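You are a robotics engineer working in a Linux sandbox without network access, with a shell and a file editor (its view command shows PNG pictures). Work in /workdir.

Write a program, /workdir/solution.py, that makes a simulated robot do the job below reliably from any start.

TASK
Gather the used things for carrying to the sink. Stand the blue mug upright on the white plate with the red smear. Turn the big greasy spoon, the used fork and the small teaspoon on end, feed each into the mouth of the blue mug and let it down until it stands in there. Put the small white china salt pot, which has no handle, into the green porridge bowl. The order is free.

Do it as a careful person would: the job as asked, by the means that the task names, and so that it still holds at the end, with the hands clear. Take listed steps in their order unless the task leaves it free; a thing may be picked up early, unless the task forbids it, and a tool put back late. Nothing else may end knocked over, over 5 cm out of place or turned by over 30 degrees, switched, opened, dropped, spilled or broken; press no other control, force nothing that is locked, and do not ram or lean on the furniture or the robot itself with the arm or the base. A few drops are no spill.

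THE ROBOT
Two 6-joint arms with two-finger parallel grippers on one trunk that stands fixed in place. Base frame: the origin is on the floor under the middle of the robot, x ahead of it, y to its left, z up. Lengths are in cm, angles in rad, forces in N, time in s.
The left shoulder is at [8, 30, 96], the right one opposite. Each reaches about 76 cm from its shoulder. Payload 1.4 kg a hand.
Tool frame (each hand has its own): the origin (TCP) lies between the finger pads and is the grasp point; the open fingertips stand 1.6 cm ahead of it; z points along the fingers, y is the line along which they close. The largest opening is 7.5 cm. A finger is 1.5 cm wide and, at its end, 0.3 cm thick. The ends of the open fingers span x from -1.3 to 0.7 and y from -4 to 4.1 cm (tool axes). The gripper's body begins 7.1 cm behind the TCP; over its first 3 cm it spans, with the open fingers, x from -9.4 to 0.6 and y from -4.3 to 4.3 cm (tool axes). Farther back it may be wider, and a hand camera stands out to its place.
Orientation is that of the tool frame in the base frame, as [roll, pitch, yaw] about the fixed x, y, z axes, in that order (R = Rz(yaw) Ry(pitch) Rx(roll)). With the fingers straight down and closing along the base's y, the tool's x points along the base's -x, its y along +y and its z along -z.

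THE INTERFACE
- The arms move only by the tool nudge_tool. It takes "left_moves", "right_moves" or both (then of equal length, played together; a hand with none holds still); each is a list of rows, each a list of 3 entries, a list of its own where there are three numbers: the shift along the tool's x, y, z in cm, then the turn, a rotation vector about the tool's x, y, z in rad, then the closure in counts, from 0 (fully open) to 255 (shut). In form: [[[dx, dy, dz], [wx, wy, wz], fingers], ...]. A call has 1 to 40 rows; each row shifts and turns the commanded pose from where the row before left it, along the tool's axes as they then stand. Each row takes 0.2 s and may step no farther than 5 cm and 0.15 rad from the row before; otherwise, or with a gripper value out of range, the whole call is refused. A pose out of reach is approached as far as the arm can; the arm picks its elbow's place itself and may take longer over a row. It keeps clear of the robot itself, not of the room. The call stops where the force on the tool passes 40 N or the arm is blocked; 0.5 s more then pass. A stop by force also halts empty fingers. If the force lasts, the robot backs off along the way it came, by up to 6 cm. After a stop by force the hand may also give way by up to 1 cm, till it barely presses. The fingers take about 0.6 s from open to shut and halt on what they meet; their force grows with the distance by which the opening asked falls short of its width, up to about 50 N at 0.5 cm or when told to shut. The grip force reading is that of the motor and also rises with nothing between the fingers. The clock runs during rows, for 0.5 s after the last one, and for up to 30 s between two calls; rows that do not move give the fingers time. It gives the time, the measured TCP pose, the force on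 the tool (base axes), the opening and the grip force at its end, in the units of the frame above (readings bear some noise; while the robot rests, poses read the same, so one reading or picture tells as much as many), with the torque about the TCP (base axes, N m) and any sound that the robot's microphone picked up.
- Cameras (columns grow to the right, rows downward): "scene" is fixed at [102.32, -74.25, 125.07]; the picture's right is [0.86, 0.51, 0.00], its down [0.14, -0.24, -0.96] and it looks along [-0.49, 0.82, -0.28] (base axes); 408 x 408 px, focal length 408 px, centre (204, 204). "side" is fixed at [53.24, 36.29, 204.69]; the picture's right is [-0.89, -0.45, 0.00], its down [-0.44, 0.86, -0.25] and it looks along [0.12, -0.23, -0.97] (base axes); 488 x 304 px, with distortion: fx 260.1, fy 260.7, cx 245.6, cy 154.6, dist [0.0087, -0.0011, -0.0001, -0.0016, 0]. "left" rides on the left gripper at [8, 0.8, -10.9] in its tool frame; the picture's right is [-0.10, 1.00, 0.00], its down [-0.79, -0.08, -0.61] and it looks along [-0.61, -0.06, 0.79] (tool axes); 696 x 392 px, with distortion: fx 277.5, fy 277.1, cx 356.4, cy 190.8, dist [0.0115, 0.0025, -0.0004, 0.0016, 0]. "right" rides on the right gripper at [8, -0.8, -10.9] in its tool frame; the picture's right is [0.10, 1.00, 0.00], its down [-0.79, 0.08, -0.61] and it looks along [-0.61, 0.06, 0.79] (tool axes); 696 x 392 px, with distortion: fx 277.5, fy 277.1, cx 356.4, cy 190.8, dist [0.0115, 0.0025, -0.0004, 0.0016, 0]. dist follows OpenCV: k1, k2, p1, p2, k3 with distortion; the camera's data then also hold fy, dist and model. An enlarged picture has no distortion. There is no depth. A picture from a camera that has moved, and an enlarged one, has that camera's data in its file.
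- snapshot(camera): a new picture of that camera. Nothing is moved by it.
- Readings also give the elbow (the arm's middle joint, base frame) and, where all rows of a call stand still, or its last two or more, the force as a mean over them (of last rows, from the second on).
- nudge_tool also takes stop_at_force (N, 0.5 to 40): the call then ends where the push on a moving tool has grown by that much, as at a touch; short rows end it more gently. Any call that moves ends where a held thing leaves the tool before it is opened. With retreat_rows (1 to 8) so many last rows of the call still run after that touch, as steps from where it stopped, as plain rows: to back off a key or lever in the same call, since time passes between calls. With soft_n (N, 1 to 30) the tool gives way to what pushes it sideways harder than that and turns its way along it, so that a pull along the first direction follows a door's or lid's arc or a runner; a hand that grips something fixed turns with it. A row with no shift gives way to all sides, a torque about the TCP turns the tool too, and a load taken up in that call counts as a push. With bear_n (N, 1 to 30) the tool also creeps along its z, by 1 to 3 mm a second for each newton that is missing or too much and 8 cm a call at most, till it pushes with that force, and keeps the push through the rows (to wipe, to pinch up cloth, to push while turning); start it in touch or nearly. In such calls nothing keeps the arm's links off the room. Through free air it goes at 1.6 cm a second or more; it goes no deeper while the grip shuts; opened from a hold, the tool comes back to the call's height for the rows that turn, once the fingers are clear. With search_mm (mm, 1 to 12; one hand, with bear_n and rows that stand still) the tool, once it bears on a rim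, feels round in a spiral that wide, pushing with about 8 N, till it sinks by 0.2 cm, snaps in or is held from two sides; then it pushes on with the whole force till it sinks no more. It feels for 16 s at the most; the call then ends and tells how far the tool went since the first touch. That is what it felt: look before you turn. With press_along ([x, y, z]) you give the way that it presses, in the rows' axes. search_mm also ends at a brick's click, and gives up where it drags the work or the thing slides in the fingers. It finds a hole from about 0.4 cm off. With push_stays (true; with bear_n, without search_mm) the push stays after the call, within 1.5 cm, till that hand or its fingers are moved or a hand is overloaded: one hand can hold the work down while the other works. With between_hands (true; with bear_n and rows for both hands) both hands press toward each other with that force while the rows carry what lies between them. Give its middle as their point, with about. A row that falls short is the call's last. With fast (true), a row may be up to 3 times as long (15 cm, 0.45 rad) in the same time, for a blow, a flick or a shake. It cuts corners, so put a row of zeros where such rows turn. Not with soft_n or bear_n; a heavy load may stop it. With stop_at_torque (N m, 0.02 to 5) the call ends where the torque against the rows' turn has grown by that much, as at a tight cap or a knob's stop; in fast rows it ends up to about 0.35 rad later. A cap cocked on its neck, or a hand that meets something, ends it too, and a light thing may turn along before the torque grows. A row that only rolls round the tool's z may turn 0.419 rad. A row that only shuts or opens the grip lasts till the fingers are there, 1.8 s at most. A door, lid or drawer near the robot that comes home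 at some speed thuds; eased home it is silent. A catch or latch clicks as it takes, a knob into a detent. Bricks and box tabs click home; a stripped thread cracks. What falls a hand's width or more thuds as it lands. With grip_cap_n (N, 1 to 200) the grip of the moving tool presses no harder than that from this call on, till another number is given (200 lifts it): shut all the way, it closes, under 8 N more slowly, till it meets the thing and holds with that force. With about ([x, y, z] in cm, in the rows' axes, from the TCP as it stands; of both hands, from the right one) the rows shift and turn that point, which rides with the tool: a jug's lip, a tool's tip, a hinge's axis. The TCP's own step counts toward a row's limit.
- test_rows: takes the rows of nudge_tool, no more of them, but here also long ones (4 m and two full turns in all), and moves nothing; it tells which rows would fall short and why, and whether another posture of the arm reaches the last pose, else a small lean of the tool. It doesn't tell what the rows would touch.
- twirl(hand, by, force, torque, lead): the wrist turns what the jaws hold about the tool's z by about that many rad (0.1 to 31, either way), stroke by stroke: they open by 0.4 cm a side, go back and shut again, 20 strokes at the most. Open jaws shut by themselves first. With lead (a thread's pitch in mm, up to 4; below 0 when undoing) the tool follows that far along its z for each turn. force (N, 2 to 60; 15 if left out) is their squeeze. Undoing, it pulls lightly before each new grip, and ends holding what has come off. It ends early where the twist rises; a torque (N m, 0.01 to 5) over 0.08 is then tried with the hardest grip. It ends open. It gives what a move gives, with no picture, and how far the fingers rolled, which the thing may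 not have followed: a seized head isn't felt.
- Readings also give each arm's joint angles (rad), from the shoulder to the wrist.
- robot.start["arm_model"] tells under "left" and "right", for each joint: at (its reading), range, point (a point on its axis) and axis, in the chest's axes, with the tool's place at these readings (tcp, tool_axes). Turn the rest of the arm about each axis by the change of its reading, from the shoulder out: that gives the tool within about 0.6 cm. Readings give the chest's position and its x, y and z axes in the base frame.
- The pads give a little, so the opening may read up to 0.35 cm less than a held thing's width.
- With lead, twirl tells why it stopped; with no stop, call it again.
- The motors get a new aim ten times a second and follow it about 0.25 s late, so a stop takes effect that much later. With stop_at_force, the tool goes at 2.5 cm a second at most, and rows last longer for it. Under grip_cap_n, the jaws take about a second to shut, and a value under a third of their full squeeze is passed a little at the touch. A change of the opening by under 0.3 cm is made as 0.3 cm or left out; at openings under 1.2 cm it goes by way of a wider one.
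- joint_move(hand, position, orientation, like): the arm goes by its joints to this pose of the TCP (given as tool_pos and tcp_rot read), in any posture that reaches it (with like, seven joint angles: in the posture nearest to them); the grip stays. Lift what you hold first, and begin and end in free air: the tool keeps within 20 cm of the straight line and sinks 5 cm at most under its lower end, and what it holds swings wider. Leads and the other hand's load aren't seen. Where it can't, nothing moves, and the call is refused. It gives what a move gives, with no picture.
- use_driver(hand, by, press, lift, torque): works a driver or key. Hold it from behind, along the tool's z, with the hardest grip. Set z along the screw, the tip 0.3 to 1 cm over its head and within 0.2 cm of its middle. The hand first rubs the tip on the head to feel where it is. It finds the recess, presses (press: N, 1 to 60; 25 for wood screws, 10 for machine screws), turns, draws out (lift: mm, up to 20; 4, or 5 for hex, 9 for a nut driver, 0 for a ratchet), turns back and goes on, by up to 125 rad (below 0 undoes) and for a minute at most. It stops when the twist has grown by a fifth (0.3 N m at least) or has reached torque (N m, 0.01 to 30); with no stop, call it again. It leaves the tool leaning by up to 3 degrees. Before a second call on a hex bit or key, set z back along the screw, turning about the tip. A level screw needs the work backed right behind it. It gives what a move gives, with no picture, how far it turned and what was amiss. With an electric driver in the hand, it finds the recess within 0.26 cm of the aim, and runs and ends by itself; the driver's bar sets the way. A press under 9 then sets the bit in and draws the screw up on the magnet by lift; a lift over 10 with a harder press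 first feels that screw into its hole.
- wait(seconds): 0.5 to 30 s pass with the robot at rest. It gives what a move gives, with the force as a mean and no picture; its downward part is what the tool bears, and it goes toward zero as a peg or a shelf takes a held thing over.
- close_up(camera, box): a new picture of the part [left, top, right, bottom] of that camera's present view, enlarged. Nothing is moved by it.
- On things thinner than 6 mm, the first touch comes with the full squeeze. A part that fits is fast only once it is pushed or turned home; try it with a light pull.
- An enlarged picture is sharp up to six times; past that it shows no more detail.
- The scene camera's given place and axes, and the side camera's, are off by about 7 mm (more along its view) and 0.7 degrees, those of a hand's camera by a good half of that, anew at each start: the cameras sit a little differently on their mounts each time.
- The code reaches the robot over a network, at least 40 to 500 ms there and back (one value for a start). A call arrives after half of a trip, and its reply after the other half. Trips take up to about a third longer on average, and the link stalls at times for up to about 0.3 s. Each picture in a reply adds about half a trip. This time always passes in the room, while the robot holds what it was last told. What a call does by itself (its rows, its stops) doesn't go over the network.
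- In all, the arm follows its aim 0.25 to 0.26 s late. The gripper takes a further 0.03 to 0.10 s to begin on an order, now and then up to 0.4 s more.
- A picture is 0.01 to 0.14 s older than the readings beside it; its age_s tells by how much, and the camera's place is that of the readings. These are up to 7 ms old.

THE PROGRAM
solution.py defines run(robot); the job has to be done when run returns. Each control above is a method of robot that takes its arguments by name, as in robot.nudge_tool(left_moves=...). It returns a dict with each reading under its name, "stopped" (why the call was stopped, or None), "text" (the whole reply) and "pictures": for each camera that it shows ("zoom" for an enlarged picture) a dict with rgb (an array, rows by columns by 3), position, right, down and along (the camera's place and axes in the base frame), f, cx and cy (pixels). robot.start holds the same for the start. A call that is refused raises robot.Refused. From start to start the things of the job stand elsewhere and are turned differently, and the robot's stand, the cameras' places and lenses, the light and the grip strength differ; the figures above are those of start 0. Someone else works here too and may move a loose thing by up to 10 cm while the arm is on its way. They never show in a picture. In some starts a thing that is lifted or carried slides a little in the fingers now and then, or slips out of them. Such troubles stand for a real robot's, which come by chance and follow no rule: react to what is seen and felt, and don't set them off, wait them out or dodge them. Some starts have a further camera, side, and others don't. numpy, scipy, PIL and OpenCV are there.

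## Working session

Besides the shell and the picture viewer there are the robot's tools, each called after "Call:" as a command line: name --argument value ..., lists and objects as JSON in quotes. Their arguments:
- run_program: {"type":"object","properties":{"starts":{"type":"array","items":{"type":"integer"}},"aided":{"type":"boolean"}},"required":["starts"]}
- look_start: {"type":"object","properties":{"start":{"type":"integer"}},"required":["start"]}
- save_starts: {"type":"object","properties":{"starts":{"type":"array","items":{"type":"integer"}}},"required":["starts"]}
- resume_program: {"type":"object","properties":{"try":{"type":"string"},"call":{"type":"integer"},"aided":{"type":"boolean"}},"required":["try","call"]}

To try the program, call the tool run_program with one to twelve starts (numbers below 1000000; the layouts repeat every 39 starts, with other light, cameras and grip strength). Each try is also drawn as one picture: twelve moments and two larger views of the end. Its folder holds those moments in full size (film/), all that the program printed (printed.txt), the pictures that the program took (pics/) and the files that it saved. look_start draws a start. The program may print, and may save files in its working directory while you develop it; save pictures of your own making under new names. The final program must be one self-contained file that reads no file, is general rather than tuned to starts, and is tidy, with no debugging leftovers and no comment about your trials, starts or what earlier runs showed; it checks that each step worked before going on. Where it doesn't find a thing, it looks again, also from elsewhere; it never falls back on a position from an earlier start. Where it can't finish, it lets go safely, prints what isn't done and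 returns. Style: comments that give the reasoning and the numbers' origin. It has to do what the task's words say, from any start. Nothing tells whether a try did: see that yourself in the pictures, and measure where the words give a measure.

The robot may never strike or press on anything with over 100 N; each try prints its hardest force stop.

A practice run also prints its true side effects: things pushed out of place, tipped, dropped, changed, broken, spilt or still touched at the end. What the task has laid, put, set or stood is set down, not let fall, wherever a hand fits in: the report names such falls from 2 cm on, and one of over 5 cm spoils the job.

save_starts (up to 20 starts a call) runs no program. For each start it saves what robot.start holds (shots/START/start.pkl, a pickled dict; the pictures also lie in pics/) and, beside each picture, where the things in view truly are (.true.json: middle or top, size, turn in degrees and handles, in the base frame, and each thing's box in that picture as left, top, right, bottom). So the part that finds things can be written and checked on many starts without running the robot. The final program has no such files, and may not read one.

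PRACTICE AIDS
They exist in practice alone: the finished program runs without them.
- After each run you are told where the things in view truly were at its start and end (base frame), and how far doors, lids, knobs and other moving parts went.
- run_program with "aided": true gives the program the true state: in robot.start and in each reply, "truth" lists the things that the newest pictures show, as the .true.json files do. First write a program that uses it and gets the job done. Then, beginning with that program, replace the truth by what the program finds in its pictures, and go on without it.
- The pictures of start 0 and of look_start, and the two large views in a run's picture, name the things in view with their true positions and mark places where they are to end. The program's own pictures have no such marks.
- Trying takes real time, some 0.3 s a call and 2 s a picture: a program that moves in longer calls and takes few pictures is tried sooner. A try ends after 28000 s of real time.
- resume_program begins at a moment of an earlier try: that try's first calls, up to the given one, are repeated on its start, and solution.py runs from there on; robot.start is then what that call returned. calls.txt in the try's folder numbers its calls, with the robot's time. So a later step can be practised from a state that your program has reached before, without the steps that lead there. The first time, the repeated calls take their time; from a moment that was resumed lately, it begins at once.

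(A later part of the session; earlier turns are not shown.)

```bash
cd /workdir; sed -n 1650,1990p solution.py
```

```text
# --------------------------------------------------------------------------------------------
# Ways to hold the things
#
# `tools` maps points of the unit cube to tool poses and their costs; `heading` is the way the
# hand comes, as a bearing in the thing's frame. The jaws come at `opening`, and have the thing
# if they halt within `widths`. `slack` is how far it may have shifted and turned in them, in
# the tool's axes.
# --------------------------------------------------------------------------------------------

class Hold:
    @staticmethod
    def seats(thing, grasp, gap):
        """The frame in which the thing may have slipped, and the likely ways for it to sit."""
        return Pose(), [grasp]

    @classmethod
    def spare(cls, tools, distance):
        """The room between the open hand and whatever a function gives the distance from."""
        balls = carry_balls(tools, hand_balls(cls.opening))
        return (distance(balls[..., :3]) - balls[..., 3]).min(-1)


class RimHold(Hold):
    """The mug is wider than the jaws open, so they pinch its wall, to the left or the right."""

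    opening, widths, lift = 3.2, (0.15, 1.9), 3.8
    slack = [0.8, 0.5, 0.8, 0.15, 0.2, 0.15]

    @staticmethod
    def tools(thing, pose, heading, ground, u):
        yaw, tilt, side = heading + span(u[:, 0], -1.3, 1.3), span(u[:, 1], 0.3, 1.22), np.sign(u[:, 2] - 0.5)
        # The flat inner pad spans a chord of 3.9 cm. The flatter the hand, the less deep it dips.
        front, slope = 1.9 - 1.45 * tilt, np.tan(tilt + 0.095)
        depth = np.minimum(2.3, (3.9 - front) / slope)
        corner = vec((depth * slope - front) / 2, 3.4 * side, thing.height - depth)
        tools = pose * Pose(R=rot(2, yaw)) * placed(pointing(0, tilt), [0.47, 0, 1.57], corner)
        from_handle = np.abs(wrap(yaw + side * np.pi / 2))
        return tools, (np.maximum(tilt - 0.6, 0) / 0.5) ** 2 + barrier((from_handle - 0.7) / 0.15)

    @staticmethod
    def way_out(tools, poses):
        return 4.0 * poses.R[..., 2]


class EarHold(Hold):
    """A pinch on the mug's handle: enough to draw it nearer, or to swing it round where it lies."""

    opening, widths, lift = 3.2, (0.4, 2.7), 0.5

    @classmethod
    def tools(cls, thing, pose, heading, ground, u):
        # Of a standing mug, only the handle's upper half can be reached, and only from above.
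        last, tilt, roll = (len(thing.bar) - 2, 2.6, np.pi) if pose.toppled else (6, 1.55, 1.6)
        k = (u[:, 0] * (last - 0.01)).astype(int) + 1
        R = pointing(heading + span(u[:, 1], -0.9, 0.9), span(u[:, 2], 0.6, tilt))
        R = R @ rot(2, span(u[:, 3], -roll, roll))
        tools = placed(R, [-0.3, 0, 0.5 + 0.5 * pose.toppled], thing.bar[k])
        askew = (tools.R[..., 1] * (thing.bar[k + 1] - thing.bar[k - 1])).sum(-1) / 2
        return pose * tools, (askew / 0.3) ** 2 + barrier(cls.spare(tools, thing.distance) / 0.3)

    @staticmethod
    def way_out(tools, poses):
        return -4.0 * tools.R[..., 2]

    @staticmethod
    def drawn(tools, inward, u):
        """Where the hand goes to with the mug: it slides toward the arm, and may turn."""
        slides = rot(2, inward + span(u[:, 0], -1.2, 1.2))[..., 0] * span(u[:, 1:2], 4, 14)
        return Pose(tools.p + slides, rot(2, span(u[:, 2], -2, 2)) @ tools.R)


class Rake(Hold):
    """For a far mug with its handle turned away, which nothing can pinch.

    The shut fingers lie flat beside it, one over the other, and push it aside with their straight
    edge while they draw back. It rolls along them, which brings its handle 0.75 rad round.
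    They push 5.3 cm up: the hand sags by 1.5 cm on the way, and from 6.5 cm on the mug would tip.
    """

    opening, widths, lift = 0.0, (-1.0, 0.5), 0.0

    @classmethod
    def tools(cls, thing, pose, heading, ground, u):
        side = np.sign(u[:, 0] - 0.5)
        R = pointing(0, span(u[:, 1], 1.1, 1.55)) @ rot(2, -side * np.pi / 2)
        tools = placed(R, [0.8, 0, -1.6], vec(-0.35, side * thing.radius, 5.3))
        tools = Pose(R=rot(2, heading - side * span(u[:, 2], 0, 0.4))) * tools
        spare = cls.spare(tools, lambda points: ball_distance(points, thing.balls[-len(thing.bar):]))
        return pose * tools, 3 + 3 * np.cos(0.75 * side - heading) + barrier(spare / 0.5)

    @staticmethod
    def way_out(tools, poses):
        # The handle may have swung over the fingertips, by up to 2 cm. They must not rise in its loop.
        return -2.0 * tools.R[..., 0] - 5.5 * tools.R[..., 2]

    @staticmethod
    def drawn(tools, inward, u):
        return tools.shifted(tools.R @ [7.0, 0, -4.5] * [1, 1, 0])


class BellyHold(Hold):
    """The pot just fits between the jaws, with 0.2 cm a side to spare at its belly.

    The lower they take it, the farther it can slide before it is lost; the higher, the flatter
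    the hand can lie, and the farther it reaches. It is too round for a turn to show or matter.
    """

    opening, widths, lift = FULL_GAP, (4.8, 7.35), 3.0
    slack = [1.0, 0.3, 1.0, 0.02, 0.1, 0.02]

    @staticmethod
    def tools(thing, pose, heading, ground, u):
        # A pot that lies may be taken either way round, and also from the side of its foot.
        yaw, tilt = heading + span(u[:, 0], -1.3, 1.3), span(u[:, 1], 0, np.where(pose.toppled, 2.7, 1.4))
        height = span(u[:, 2], 4.9, 6.8) - np.interp(tilt, [1.4, 2.0], [0, 2.6])
        R = pointing(0, tilt) @ rot(2, np.pi * (pose.toppled & (u[:, 3] > 0.5)))
        # Jaws that shut short of its axis squeeze it out, so their ends go 0.7 to 1.9 cm past it.
        deep = np.abs(2 * u[:, 3] - 1)
        tools = placed(R, vec(-0.1, 0, span(deep, 0.9, -0.3)), vec(0, 0, height))
        return pose * Pose(R=rot(2, yaw)) * tools, 1.5 * u[:, 2] ** 2 + 0.2 * tilt + 0.6 * (1 - deep) ** 2

    @staticmethod
    def way_out(tools, poses):
        return 2.0 * UP - 4.0 * tools.R[..., 2]


class HandleHold(Hold):
    """Cutlery is taken across its handle, with the fingertips down on what it lies on."""

    opening, widths, lift = 2.8, (0.04, 1.8), 4.0
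    slack = [1.6, 0.3, 0.6, 0.15, 0.3, 0.06]
    TIPS = np.array([[x, y, z] for x, z in ((0.47, 1.57), (-0.2, 1.68), (-0.9, 1.23)) for y in (-1.5, 1.5)])

    @classmethod
    def tools(cls, thing, pose, heading, ground, u):
        point = pose(thing.point(span(u[:, :1], -0.75, 0.1) * thing.size))[:, 0]
        pitch, roll = span(u[:, 1], -0.9, 0.9), span(u[:, 2], -0.5, 0.5)
        R = rot(2, pose.yaw) @ rot(0, roll) @ pointing(np.pi * (u[:, 3] > 0.5), pitch)
        floor = ground(point[:, None] + R[:, None, :, 1] * [[-1.8], [0], [1.8]]).max(-1)
        # The handle comes to lie between the pads, as far above their ends as above the floor.
        height, lowest = point[:, 2] - floor, (R[:, 2] @ cls.TIPS.T).min(-1)
        tools = placed(R, vec(-0.2, 0, (height + lowest + 0.2 * R[:, 2, 0]) / R[:, 2, 2]), point)
        # Jaws that lean sideways must still reach below the handle with the higher finger.
        bite = np.minimum(height, 1.7) - 1.5 * np.abs(np.sin(roll))
        cost = barrier(bite / 0.25) + (pitch / 0.9) ** 2 + np.maximum(height - 2.5, 0) ** 2
        # From a roll of about 0.3 rad on, they tip the handle over. And the head is too wide for them.
        head = thing.balls[thing.balls[:, 0] > 0.35 * thing.size][::3]
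        spare = cls.spare(pose.inv() * tools, lambda points: ball_distance(points, head))
        cost += (roll / 0.22) ** 2 + barrier(spare / 0.3)
        # Over the plate the plan stops short, and touch does the rest.
        return tools.shifted(np.outer(floor > COUNTER, 0.9 * UP)), cost + 0.7 * (floor > COUNTER)

    @staticmethod
    def way_out(tools, poses):
        return 1.5 * UP - 3.0 * tools.R[..., 2]

    @staticmethod
    def seats(thing, grasp, gap):
        """A gap as small as the handle's thickness means that it has tipped over, either way."""
        x = grasp.inv()(np.array([[-0.3, 0, 0.8]]))[0, 0]
        rise = (thing.point(x + 1) - thing.point(x - 1))[2] / 2
        grip = Pose(thing.point(x), rot(1, -np.arctan(rise)))
        held = grasp * grip
        frame = Pose(held.p * [1, 0, 1], rot(1, -np.arctan2(held.R[2, 0], held.R[0, 0])))
        if gap > thing.THICKNESS + 0.05:
            return frame, [grasp.shifted(frame.p - held.p)]
        return frame, [frame * Pose(R=rot(0, way * np.pi / 2)) * grip.inv() for way in (1, -1)]


HOLDS = {MUG: RimHold, POT: BellyHold, TEASPOON: HandleHold, FORK: HandleHold, SPOON: HandleHold}


# --------------------------------------------------------------------------------------------
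# Planning the grasps
# --------------------------------------------------------------------------------------------

WORKABLE = 9.0  # Plans that cost more than this have a joint or a clearance near its limit.
BEARABLE = 12.6  # So much is put up with once a plan is under way, or if there is no other.


class Planner(Workplace):
    """A plan is a point of the unit cube. Its stops are the places that the hand passes:
    each has tool poses, an opening, and the thing's poses if that needs room too."""

    def strain(self, arm, thing, cost, stops, home_stops=()):
        """Adds the cost of joints near their limits and of tight room to that of some plans.

        Room is costly to test, so that only the likelier plans are. Only at a thing's home may
        the hand go among the handles in the mug, where it slowly feels its way.
        """
        room, wary = self.room(arm, without=thing, partner_at=[PARKED]), len(stops) * (thing is not MUG)
        stops = [*stops, *home_stops]
        solved = [arm.ik(tools) for tools, _, _ in stops]
        cost = cost + barrier(np.min([margin for _, margin in solved], 0) / 0.04)
        likely = np.argsort(cost + 2 * RANDOM.random(len(cost)))[:250]
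        hand, load = np.full((2, len(likely)), np.inf)
        for k, ((q, _), (_, gap, poses)) in enumerate(zip(solved, stops)):
            hand = np.minimum(hand, self.hand_room(arm, room, q[likely], gap, TIP_COUNT))
            if k < wary:
                hand = np.minimum(hand, self.sheaf_room(arm.balls(q[likely], gap)))
            if poses is not None:
                balls = carry_balls(poses[likely], thing.balls)
                load = np.minimum(load, room.clearance(balls, len(thing.balls)))
        total = cost + 1000
        total[likely] = cost[likely] + barrier(hand / 0.5) + barrier(load / 0.4)
        return total

    def picking(self, arm, thing, hold, pose, u):
        """Tool poses for taking a thing up, their costs, and the stops on the way."""
        # The hand comes from the arm's side, or from above if the thing lies on its side.
        coming = np.where(np.asarray(pose.toppled)[..., None], -UP, pose.p - arm.base)
        heading = bearing((coming[..., None, :] @ pose.R)[..., 0, :])
        tools, cost = hold.tools(thing, pose, heading, self.ground, u)
        if thing in VESSELS:  # Beside a toppled thing, jaws that are not level may dig in.
            bottom = pose(thing.hull)[..., 2].min(-1)
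            spare = hold.spare(tools, lambda points: points[..., 2] - bottom[..., None])
            cost = cost + pose.toppled * ((tools.R[:, 2, 1] / 0.5) ** 2 + barrier(spare / 0.4))
        ways = (0, hold.way_out(tools, pose), hold.lift * UP)
        return tools, cost, [(tools.shifted(way), hold.opening, None) for way in ways]

    @staticmethod
    def lowering(hold, grasps, goals, ways):
        """The stops on the way to some goals, and on the way out."""
        tools = goals * grasps.inv()
        stops = [(tools.shifted(way), hold.opening, None) for way in (0, hold.way_out(tools, goals))]
        return stops + [(tools.shifted(way), hold.widths[0] + 1, goals.shifted(way)) for way in ways]

    def homing(self, thing, hold, grasps, u):
        """Poses for a thing in its home and 3 cm over its rim, their costs, and the stops on the way."""
        home = HOMES[thing]
        floor, rise = self.poses[home].p + home.floor * UP, (home.height - home.floor + 3) * UP
        off = vec(*span(u[:, :2], -1, 1).T, 0)
        if thing in VESSELS:
            # Leaning a little, or off the middle, brings a far home within reach. The bowl's
            # bottom is flat for 0.9 cm around the pot's foot, and then rises by one in two.
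            room, slope, lean = (1.5, 0, 0.08) if thing is MUG else (2.5, 0.5, 0.26)
            leans, off = Pose.of(vec(0, 0, 0, *span(u[:, 2:4], -lean, lean).T, 0)), room * off
            raised = 0.8 * thing.radius * np.sin(leans.tilt) + slope * np.maximum(norm(off) - 0.9, 0)
            goals = Pose(floor + off + vec(0, 0, raised), leans.R @ rot(2, span(u[:, 4], -4, 4)))
            cost = (norm(off) / 1.6) ** 2 + (leans.tilt / lean) ** 2
            ways = [UP + share * (rise - UP + 0.8 * off) for share in (0, 0.4, 0.7, 1)]
        else:
            # Head down, or its weight would lever a long piece out over the rim. All lean away
            # from the robot, and each stands nearer than the last, so that they nest.
            swerve, lean = span(u[:, 2], -1.0, 1.0), span(u[:, 3], 0.1, 0.45)
            away = rot(2, bearing(floor) + swerve)
            foot = off * [1.2, 1.5, 0] - [0.3 + 0.9 * len(self.in_mug), 0, 0]
            goals = placed(away @ rot(1, lean + np.pi / 2) @ rot(0, span(u[:, 4], -4, 4)),
                           thing.point(thing.size), floor + (away @ foot[..., None])[..., 0])
            cost = swerve ** 2 + ((lean - 0.25) / 0.25) ** 2 + 0.7 * off[:, 0] ** 2
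            for spot in self.tried:
                cost += 5 * np.exp(-(norm(goals(thing.tip)[:, 0] - spot) / 1.3) ** 2)
            ways = [1.6 * UP, 4 * UP, 7.5 * UP, rise]
        return goals, goals.shifted(ways[-1]), cost, self.lowering(hold, grasps, goals, ways)

    def picking_cost(self, arm, thing, pose, u):
        """The cost of just taking a thing up; a plan has four numbers."""
        return self.strain(arm, thing, *self.picking(arm, thing, HOLDS[thing], pose, u)[1:])

    def direct_cost(self, arm, thing, pose, u):
        """The cost of taking a thing up and straight to its home; a plan has nine numbers."""
        tools, pick_cost, pick_stops = self.picking(arm, thing, HOLDS[thing], pose, u[:, :4])
        home_cost, home_stops = self.homing(thing, HOLDS[thing], tools.inv() * pose, u[:, 4:])[2:]
        return self.strain(arm, thing, pick_cost + home_cost, pick_stops, home_stops)

    def plan_grasp(self, thing):
        """Arm and tool pose that lead straight home, or else any that take the thing up, or None."""
        pose, hold, plans = self.poses[thing], HOLDS[thing], []
        # Putting cutlery down to take it anew can pay, but only once. China gains little by it.
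        limit = BEARABLE if thing in self.rested else WORKABLE
        detour = 6 if thing in CUTLERY and thing not in self.rested else limit
        for arm in self.arms:
            cost, u = optimise(lambda u: self.picking_cost(arm, thing, pose, u), 4)
            if cost < WORKABLE:
                plans.append((cost + detour, arm, u))
                cost, u = optimise(lambda u: self.direct_cost(arm, thing, pose, u), 9)
                plans += [(cost, arm, u[:4])] * bool(cost < limit)
        if not plans:
            return None
        _, arm, u = min(plans, key=lambda plan: plan[0])
        return arm, self.picking(arm, thing, hold, pose, u[None])[0][0]

    def plan_draw(self):
        """Arm, hold, and first and last tool pose that make the mug easier to take up, or None."""
        pose = self.poses[MUG]

        def drawing(arm, hold, u):
            tools, cost, stops = self.picking(arm, MUG, hold, pose, u[:, :4])
            ends, grasps = hold.drawn(tools, bearing(arm.base - pose.p), u[:, 4:]), tools.inv() * pose
            drawn = ends * grasps
            out = (drawn.p - arm.base) * [1, 1, 0]
            # The rim is easy to take within 66 cm, and if a mug that lies turns it to the arm.
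            cost += np.maximum(norm(out) - 66, 0) / 2 + 4 * (drawn.R[..., 2] * out).sum(-1) / norm(out)
            cost += norm(ends.p - tools.p) / 20 + norm((ends * tools.inv()).turn()) / 2
            on_way = [tools.towards(ends, share) for share in (0.25, 0.5, 0.75)]
            stops += [(each, hold.opening, each * grasps) for each in on_way]
            stops += self.lowering(hold, grasps, drawn, [0])
            return self.strain(arm, MUG, cost, stops), tools, ends

        plans = [(*optimise(lambda u: drawing(arm, hold, u)[0], 7), arm, hold)
                 for arm in self.arms for hold in ([EarHold] if pose.toppled else [EarHold, Rake])]
        cost, u, arm, hold = min(plans, key=lambda plan: plan[0])
        if cost > (1.5 + 0.25 * self.fruitless[MUG]) * WORKABLE:  # More is dared if new looks did not help.
            return None
        _, tools, ends = drawing(arm, hold, u[None])
        return arm, hold, tools[0], ends[0]

    def plan_slide(self, arm, thing, pose):
        """The shortest level move after which a thing can be lifted: it may lie under the plate's rim."""
        slides = vec(*grid(np.arange(-4, 4.1, 0.5), np.arange(-4, 4.1, 0.5)), 0)
        lifts = np.arange(1.3, 3.5, 0.5)[:, None] * UP
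        balls = carry_balls(pose.shifted(slides[:, None] + lifts), thing.balls)
        room = self.room(arm, near=100, partner_at=[PARKED])
        clearance = room.clearance(balls, len(thing.balls)).min(-1)
        reachable = arm.ik(arm.pose.shifted(slides))[1] > 0
        return slides[(norm(slides) + 10 * np.maximum(0.9 - clearance, 0) - 20 * reachable).argmin()]

    def plan_homing(self, arm, guess=None):
        """Cost, plan, and the poses in and over its home, for a load as it is held."""

        def homing(u):
            goals, aboves, cost, stops = self.homing(arm.load, arm.hold, arm.grasp, u)
            return self.strain(arm, arm.load, cost, [], stops), goals, aboves

        cost, u = optimise(lambda u: homing(u)[0], 5, guess)
        _, goals, aboves = homing(u[None])
        return cost, u, goals[0], aboves[0]

    def plan_rest(self, arm):
        """A pose on bare worktop for a load, from which one of the hands can take it home."""
        thing, here = arm.load, (arm.pose * arm.grasp).p
        cells = np.ones(MAP.shape[:2], bool)
        cells[tuple(map_cell(self.stone).astype(int).T[::-1])] = False
        unknown = (ndimage.distance_transform_edt(cells) / MAP_SCALE).astype(np.float32)

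        def resting(u, attitude, taker):
            rests = standing(here[:2] + span(u[:, :2], -30, 30), COUNTER, span(u[:, 2], -4, 4)) * attitude
            if not taker:  # Held askew, a thing may have to be put down askew.
                roll = np.pi if thing in CUTLERY else 0.3
                rests = rests * Pose(R=rot(1, span(u[:, 3], -0.3, 0.3)) @ rot(0, span(u[:, 4], -roll, roll)))
            if not taker or attitude.toppled:
```

```bash
cd /workdir; sed -n 1990,2280p solution.py
```

```text
            if not taker or attitude.toppled:
                rests = rests.shifted(vec(0, 0, COUNTER - rests(thing.hull)[..., 2].min(-1)))
            under = rests(thing.hull[::5])
            # Spots that were matched lie about 1.5 cm apart wherever the stone is bare.
            cost = np.maximum(sample(unknown, map_cell(under)) - 1.5, 0).mean(1) + rests.p[:, 2] - COUNTER
            cost += np.maximum(self.off_stone(under).max(1) + 2, 0) + norm(rests.p - here) / 60 + rests.tilt
            cost = self.strain(arm, thing, cost, self.lowering(arm.hold, arm.grasp, rests, (0, 4 * UP)))
            if taker:
                likely, unlikely = np.split(np.argsort(cost), [250])
                cost[likely] += self.direct_cost(taker, thing, rests[likely], u[likely, 3:])
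                cost[unlikely] += 1000
            else:  # The nearer it lies, the more ways there are to take it again.
                cost += np.maximum(self.reach(rests.p) - 40, 0) / 8
            return cost, rests

        # What lay toppled may be put down as it lay, only turned to suit the hand better.
        attitudes = [Pose()] + [Pose(R=arm.taken_from.R)] * bool(arm.taken_from.toppled)
        for takers, size in ((self.arms, 12), ([None], 5)):
            plans = [(*optimise(lambda u: resting(u, attitude, taker)[0], size), attitude, taker)
                     for attitude in attitudes for taker in takers]
            cost, u, attitude, taker = min(plans, key=lambda plan: plan[0])
            if cost < 2 * WORKABLE:
                return resting(u[None], attitude, taker)[1][0]
        raise Setback(f"there is no place to put the {thing.name} down")


# --------------------------------------------------------------------------------------------
# The job
# --------------------------------------------------------------------------------------------

TRIES = 9  # For each thing. Putting it down to take it anew counts as one.
SEARCHES = 3  # A thing that so many searches all over the worktop have missed is given up.


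class Job(Planner):
    def is_home(self, thing):
        if thing in CUTLERY:
            return thing in self.in_mug
        known, home = self.known(), HOMES[thing]
        if thing not in known or home not in known or (thing is MUG and known[MUG].toppled):
            return False
        # Up to 3.3 cm from the middle, the mug is on the plate's flat and the pot in the bowl.
        return norm((thing.level_frame(known[thing]).p - known[home].p)[:2]) < 3.3

    def take_hold(self, arm, thing, hold, tool):
        """Closes in on a thing and shuts the jaws on it.

        It may have been moved meanwhile, so there is a look from a safe height, and a last one
        from 4 cm off.
        """
        planned = self.poses[thing]
        way_out = hold.way_out(tool, planned)
        before = arm.ik(tool.shifted(way_out))[0]
        arm.open_to(hold.opening)
        rising = self.rising(arm, before)
        self.watch(arm, [rising[-1], before], planned(thing.hull))
        if len(rising) > 2:
            self.travel(arm, rising[-1])
            self.confirm(thing, self.glance(planned(thing.hull)))
        self.travel(arm, before)
        arm.settle(tool.shifted(way_out), 0.5)
        seen = self.confirm(thing, self.glance(planned(thing.hull), arm))
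        if thing in VESSELS and not planned.toppled:
            tool = tool.shifted(seen.p - planned.p)
        else:
            moved = (seen if thing in VESSELS else self.poses[thing]) * planned.inv()
            tool = Pose((moved * tool).p, rot(2, moved.turn()[2]) @ tool.R)
        arm.settle(tool.shifted(way_out), 0.25)
        arm.hold, arm.grasp = hold, tool.inv() * seen
        self.missing.add(thing)  # From here on a mishap may shift it.
        if thing in VESSELS:
            for share in (0.7, 0.35):  # A stretched arm first strays by up to 2 cm, and needs room for that.
                arm.move(tool.shifted(share * way_out), 0.3)
            arm.move(tool)
            arm.open_to(0)
        else:
            arm.move(tool.shifted(1.2 * UP))
            arm.touch_down(2, 1.8, then=[1.8, 1.8, 1.8, 0, 0, 0, 0])
        if not arm.grips():
            raise Setback(f"the {thing.name} is not between the jaws")
        arm.load, arm.grasp, arm.taken_from = thing, arm.pose.inv() * seen, self.poses.pop(thing)
        self.missing.discard(thing)

    def pick_up(self, arm, thing, tool):
        self.take_hold(arm, thing, HOLDS[thing], tool)
        tool = arm.pose
        slide = self.plan_slide(arm, thing, tool * arm.grasp) if thing in CUTLERY else np.zeros(3)
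        if slide.any():
            arm.move(tool.shifted(slide + 0.3 * UP), 0.3)
        arm.move(tool.shifted(slide + arm.hold.lift * UP), 0.4)  # The load makes the arm sag by over 1 cm.
        self.measure_load(arm, self.glance((arm.pose * arm.grasp)(thing.hull), arm))

    def draw_mug(self, arm, hold, tool, end):
        self.take_hold(arm, MUG, hold, tool)
        raised = arm.pose.shifted(hold.lift * UP)  # Just enough to take its weight off the worktop.
        arm.move(raised, 0.4)
        arm.glide(Pose(raised.p + end.p - tool.p, (end * tool.inv() * raised).R), 0.7)
        if hold.lift:
            arm.touch_down(3, hold.lift + 0.5)
        self.release(arm, COUNTER)

    def measure_load(self, arm, views):
        """Finds how the load sits in the jaws; it may have slid or turned in them."""
        thing, tool, fits = arm.load, arm.pose, []
        if not arm.grips():
            raise Setback(f"the {thing.name} is no longer between the jaws")
        frame, guesses = arm.hold.seats(thing, arm.grasp, arm.gap)
        for guess in guesses:
            for widen in (1, 2.5):
                for view in views:
                    view.locate()
                spread = widen * np.array(arm.hold.slack)
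                pose, score = track(thing, tool * guess, views, spread, tool * frame)
                fits.append((score - 0.02 * (widen - 1), pose, [view.pose for view in views]))
                if score > CLEAR + 0.05:
                    break
        score, pose, places = max(fits, key=lambda fit: fit[0])
        for view, place in zip(views, places):
            view.pose = place
        if score > SURE:
            arm.grasp = tool.inv() * pose
        elif thing in CUTLERY:  # China cannot have moved far while the jaws' gap is right.
            raise Setback(f"the {thing.name} cannot be made out in the hand")

    def lower(self, arm, goal, feel, short):
        """Lowers the load, the last `feel` cm by touch. It may come to bear up to `short` too high."""
        thing, above = arm.load, arm.pose
        arm.move(goal.shifted(feel * UP) * arm.grasp.inv(), 0.25)
        for force in (3, 4) if thing is MUG else (1, 2):  # The mug weighs about 3 N.
            arm.touch_down(force, feel)
            feel = (arm.pose * arm.grasp).p[2] - goal.p[2]
            if feel < 0.5:
                break
        if feel > short:  # It bears on something else, unless it has slid down in the jaws.
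            self.measure_load(arm, self.glance(goal(thing.hull), arm))
            if (arm.pose * arm.grasp).p[2] - goal.p[2] > short:
                arm.glide(above)
                raise Setback(f"the {thing.name} does not go down far enough")

    def release(self, arm, height):
        """Lets go of the load, and notes it as standing there at a height."""
        thing, pose, arm.load = arm.load, arm.pose * arm.grasp, None
        self.poses[thing] = standing(pose.p, height, pose.yaw)
        self.missing.add(thing)
        arm.let_go()

    def lay_aside(self, arm):
        thing, goal = arm.load, self.plan_rest(arm)
        above = goal.shifted(4 * UP)
        self.watch(arm, [arm.ik(above * arm.grasp.inv())[0]], goal(thing.hull))
        self.carry(arm, above)
        self.lower(arm, goal, 2.5, 2.5)
        self.release(arm, COUNTER)
        self.rested.add(thing)
        if goal.toppled:
            self.poses[thing] = goal
        self.confirm(thing, self.glance(goal(thing.hull), arm))

    def put_in(self, arm):
        """Takes the load over its home, measures both there, and lets it down."""
        thing, home = arm.load, HOMES[arm.load]
        self.fed |= home is MUG
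        cost, plan, goal, above = self.plan_homing(arm)
        for look in range(4):
            if cost > BEARABLE:
                return self.lay_aside(arm)
            if look and norm(above(thing.hull) - (arm.pose * arm.grasp)(thing.hull)).max() < 1.5:
                break
            scene = np.vstack([self.poses[home](home.hull), above(thing.hull)])
            if look == 0:
                self.watch(arm, [arm.ik(pose * arm.grasp.inv())[0] for pose in (goal, above)], scene)
            self.carry(arm, above)
            arm.settle(above * arm.grasp.inv(), 0.4)
            views = self.glance(scene, arm)
            self.measure_load(arm, views)
            self.confirm(home, views)
            cost, plan, goal, above = self.plan_homing(arm, plan)
        else:
            raise Setback(f"the {thing.name} does not stay put in the hand")
        arm.settle(above * arm.grasp.inv(), 0.25)
        if thing in VESSELS:
            self.lower(arm, goal, 2.0, 1.5)
        else:
            # A head may lodge on those that are in already. Then other spots are tried, with more grace.
            self.tried.append(goal(thing.tip)[0])
            self.lower(arm, goal, 7.0, min(1.0 + 0.5 * len(self.tried), 3.5))
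            self.tried.clear()
        self.release(arm, self.poses[home].p[2] + home.floor)
        self.rise(arm)
        after = self.glance(np.vstack([self.poses[home](home.hull), goal(thing.hull)]), arm)
        self.confirm(thing if thing in VESSELS else MUG, after)
        if thing in CUTLERY:
            still = ([view for view in group if view.source is not arm] for group in (after, views))
            self.find_in_mug(thing, goal.yaw + np.pi, *still)

    def bring(self, thing, misses):
        """One try at bringing a thing home, or at least nearer to that."""
        arm = next((arm for arm in self.arms if arm.load), None)
        if arm and misses >= 2:
            return self.lay_aside(arm)
        for each in (HOMES[thing], thing):
            if each in self.missing:
                self.seek(each)
        if self.is_home(thing):
            return
        if arm and thing in CUTLERY and not self.is_home(MUG):
            return self.lay_aside(arm)
        if arm is None:
            grasp = self.plan_grasp(thing)
            if grasp is None:
                if thing is MUG and (draw := self.plan_draw()):
                    return self.draw_mug(*draw)
                self.missing.add(thing)  # It may have been seen wrongly.
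                self.fruitless[thing] += 1
                raise Setback(f"no hand gets at the {thing.name}")
            arm, tool = grasp
            self.pick_up(arm, thing, tool)
        self.put_in(arm)

    def recover(self):
        """After a setback: notes a load that has slipped out, and takes empty hands out of the way."""
        for arm in self.arms:
            if arm.load:
                arm.open_to(0)
                if not arm.grips() or arm.hold is not HOLDS[arm.load]:
                    self.release(arm, COUNTER)
            elif arm.hold:
                arm.let_go()
        for arm in self.arms:
            if not arm.load:
                self.withdraw(arm)

    def finish(self):
        """Empties the hands and takes them clear, then looks whether the china is still in place."""
        for arm in self.arms:
            if arm.load and not self.attempt(self.lay_aside, arm) and arm.load:
                self.attempt(arm.touch_down, 2, 10)  # The last resort: down onto whatever is below.
                self.attempt(self.release, arm, COUNTER)
            self.attempt(self.withdraw, arm)
        for thing in (POT, MUG):
            if self.is_home(thing):
                self.attempt(self.check_home, thing)

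    def check_home(self, thing):
        points = np.vstack([self.poses[each](each.hull) for each in (thing, HOMES[thing])])
        self.confirm(thing, self.glance(points))

    def attempt(self, step, *arguments):
        try:
            step(*arguments)
            return True
        except Setback as setback:
            print(f"Setback: {setback}.")
        try:
            self.recover()
        except Setback as setback:
            print(f"Setback: {setback}.")
        return False

    def work(self):
        tries, misses = dict.fromkeys(HOMES, TRIES), 0

        def to_do():
            # The mug is carried best while it is empty, so the cutlery waits for it.
            return [thing for thing, home in HOMES.items() if tries[thing] > 0 and not self.is_home(thing)
                    and max(self.fruitless[thing], self.fruitless[home]) < SEARCHES
                    and (home is not MUG or self.is_home(MUG))]

        while to_do():
            thing = next((arm.load for arm in self.arms if arm.load), to_do()[0])
            tries[thing] -= 1
            misses = 0 if self.attempt(self.bring, thing, misses) else misses + 1
            if not any(arm.load for arm in self.arms):
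                misses = 0
            if not to_do() or tries[thing] <= 0:
                self.finish()


def run(robot):
    job = Job(robot)
    if job.attempt(job.survey) or job.attempt(job.survey):
        job.work()
    for thing, home in HOMES.items():
        if not job.is_home(thing):
            where = "onto" if home is PLATE else "into"
            print(f"Not done: the {thing.name} has not been put {where} the {home.name}.")
```

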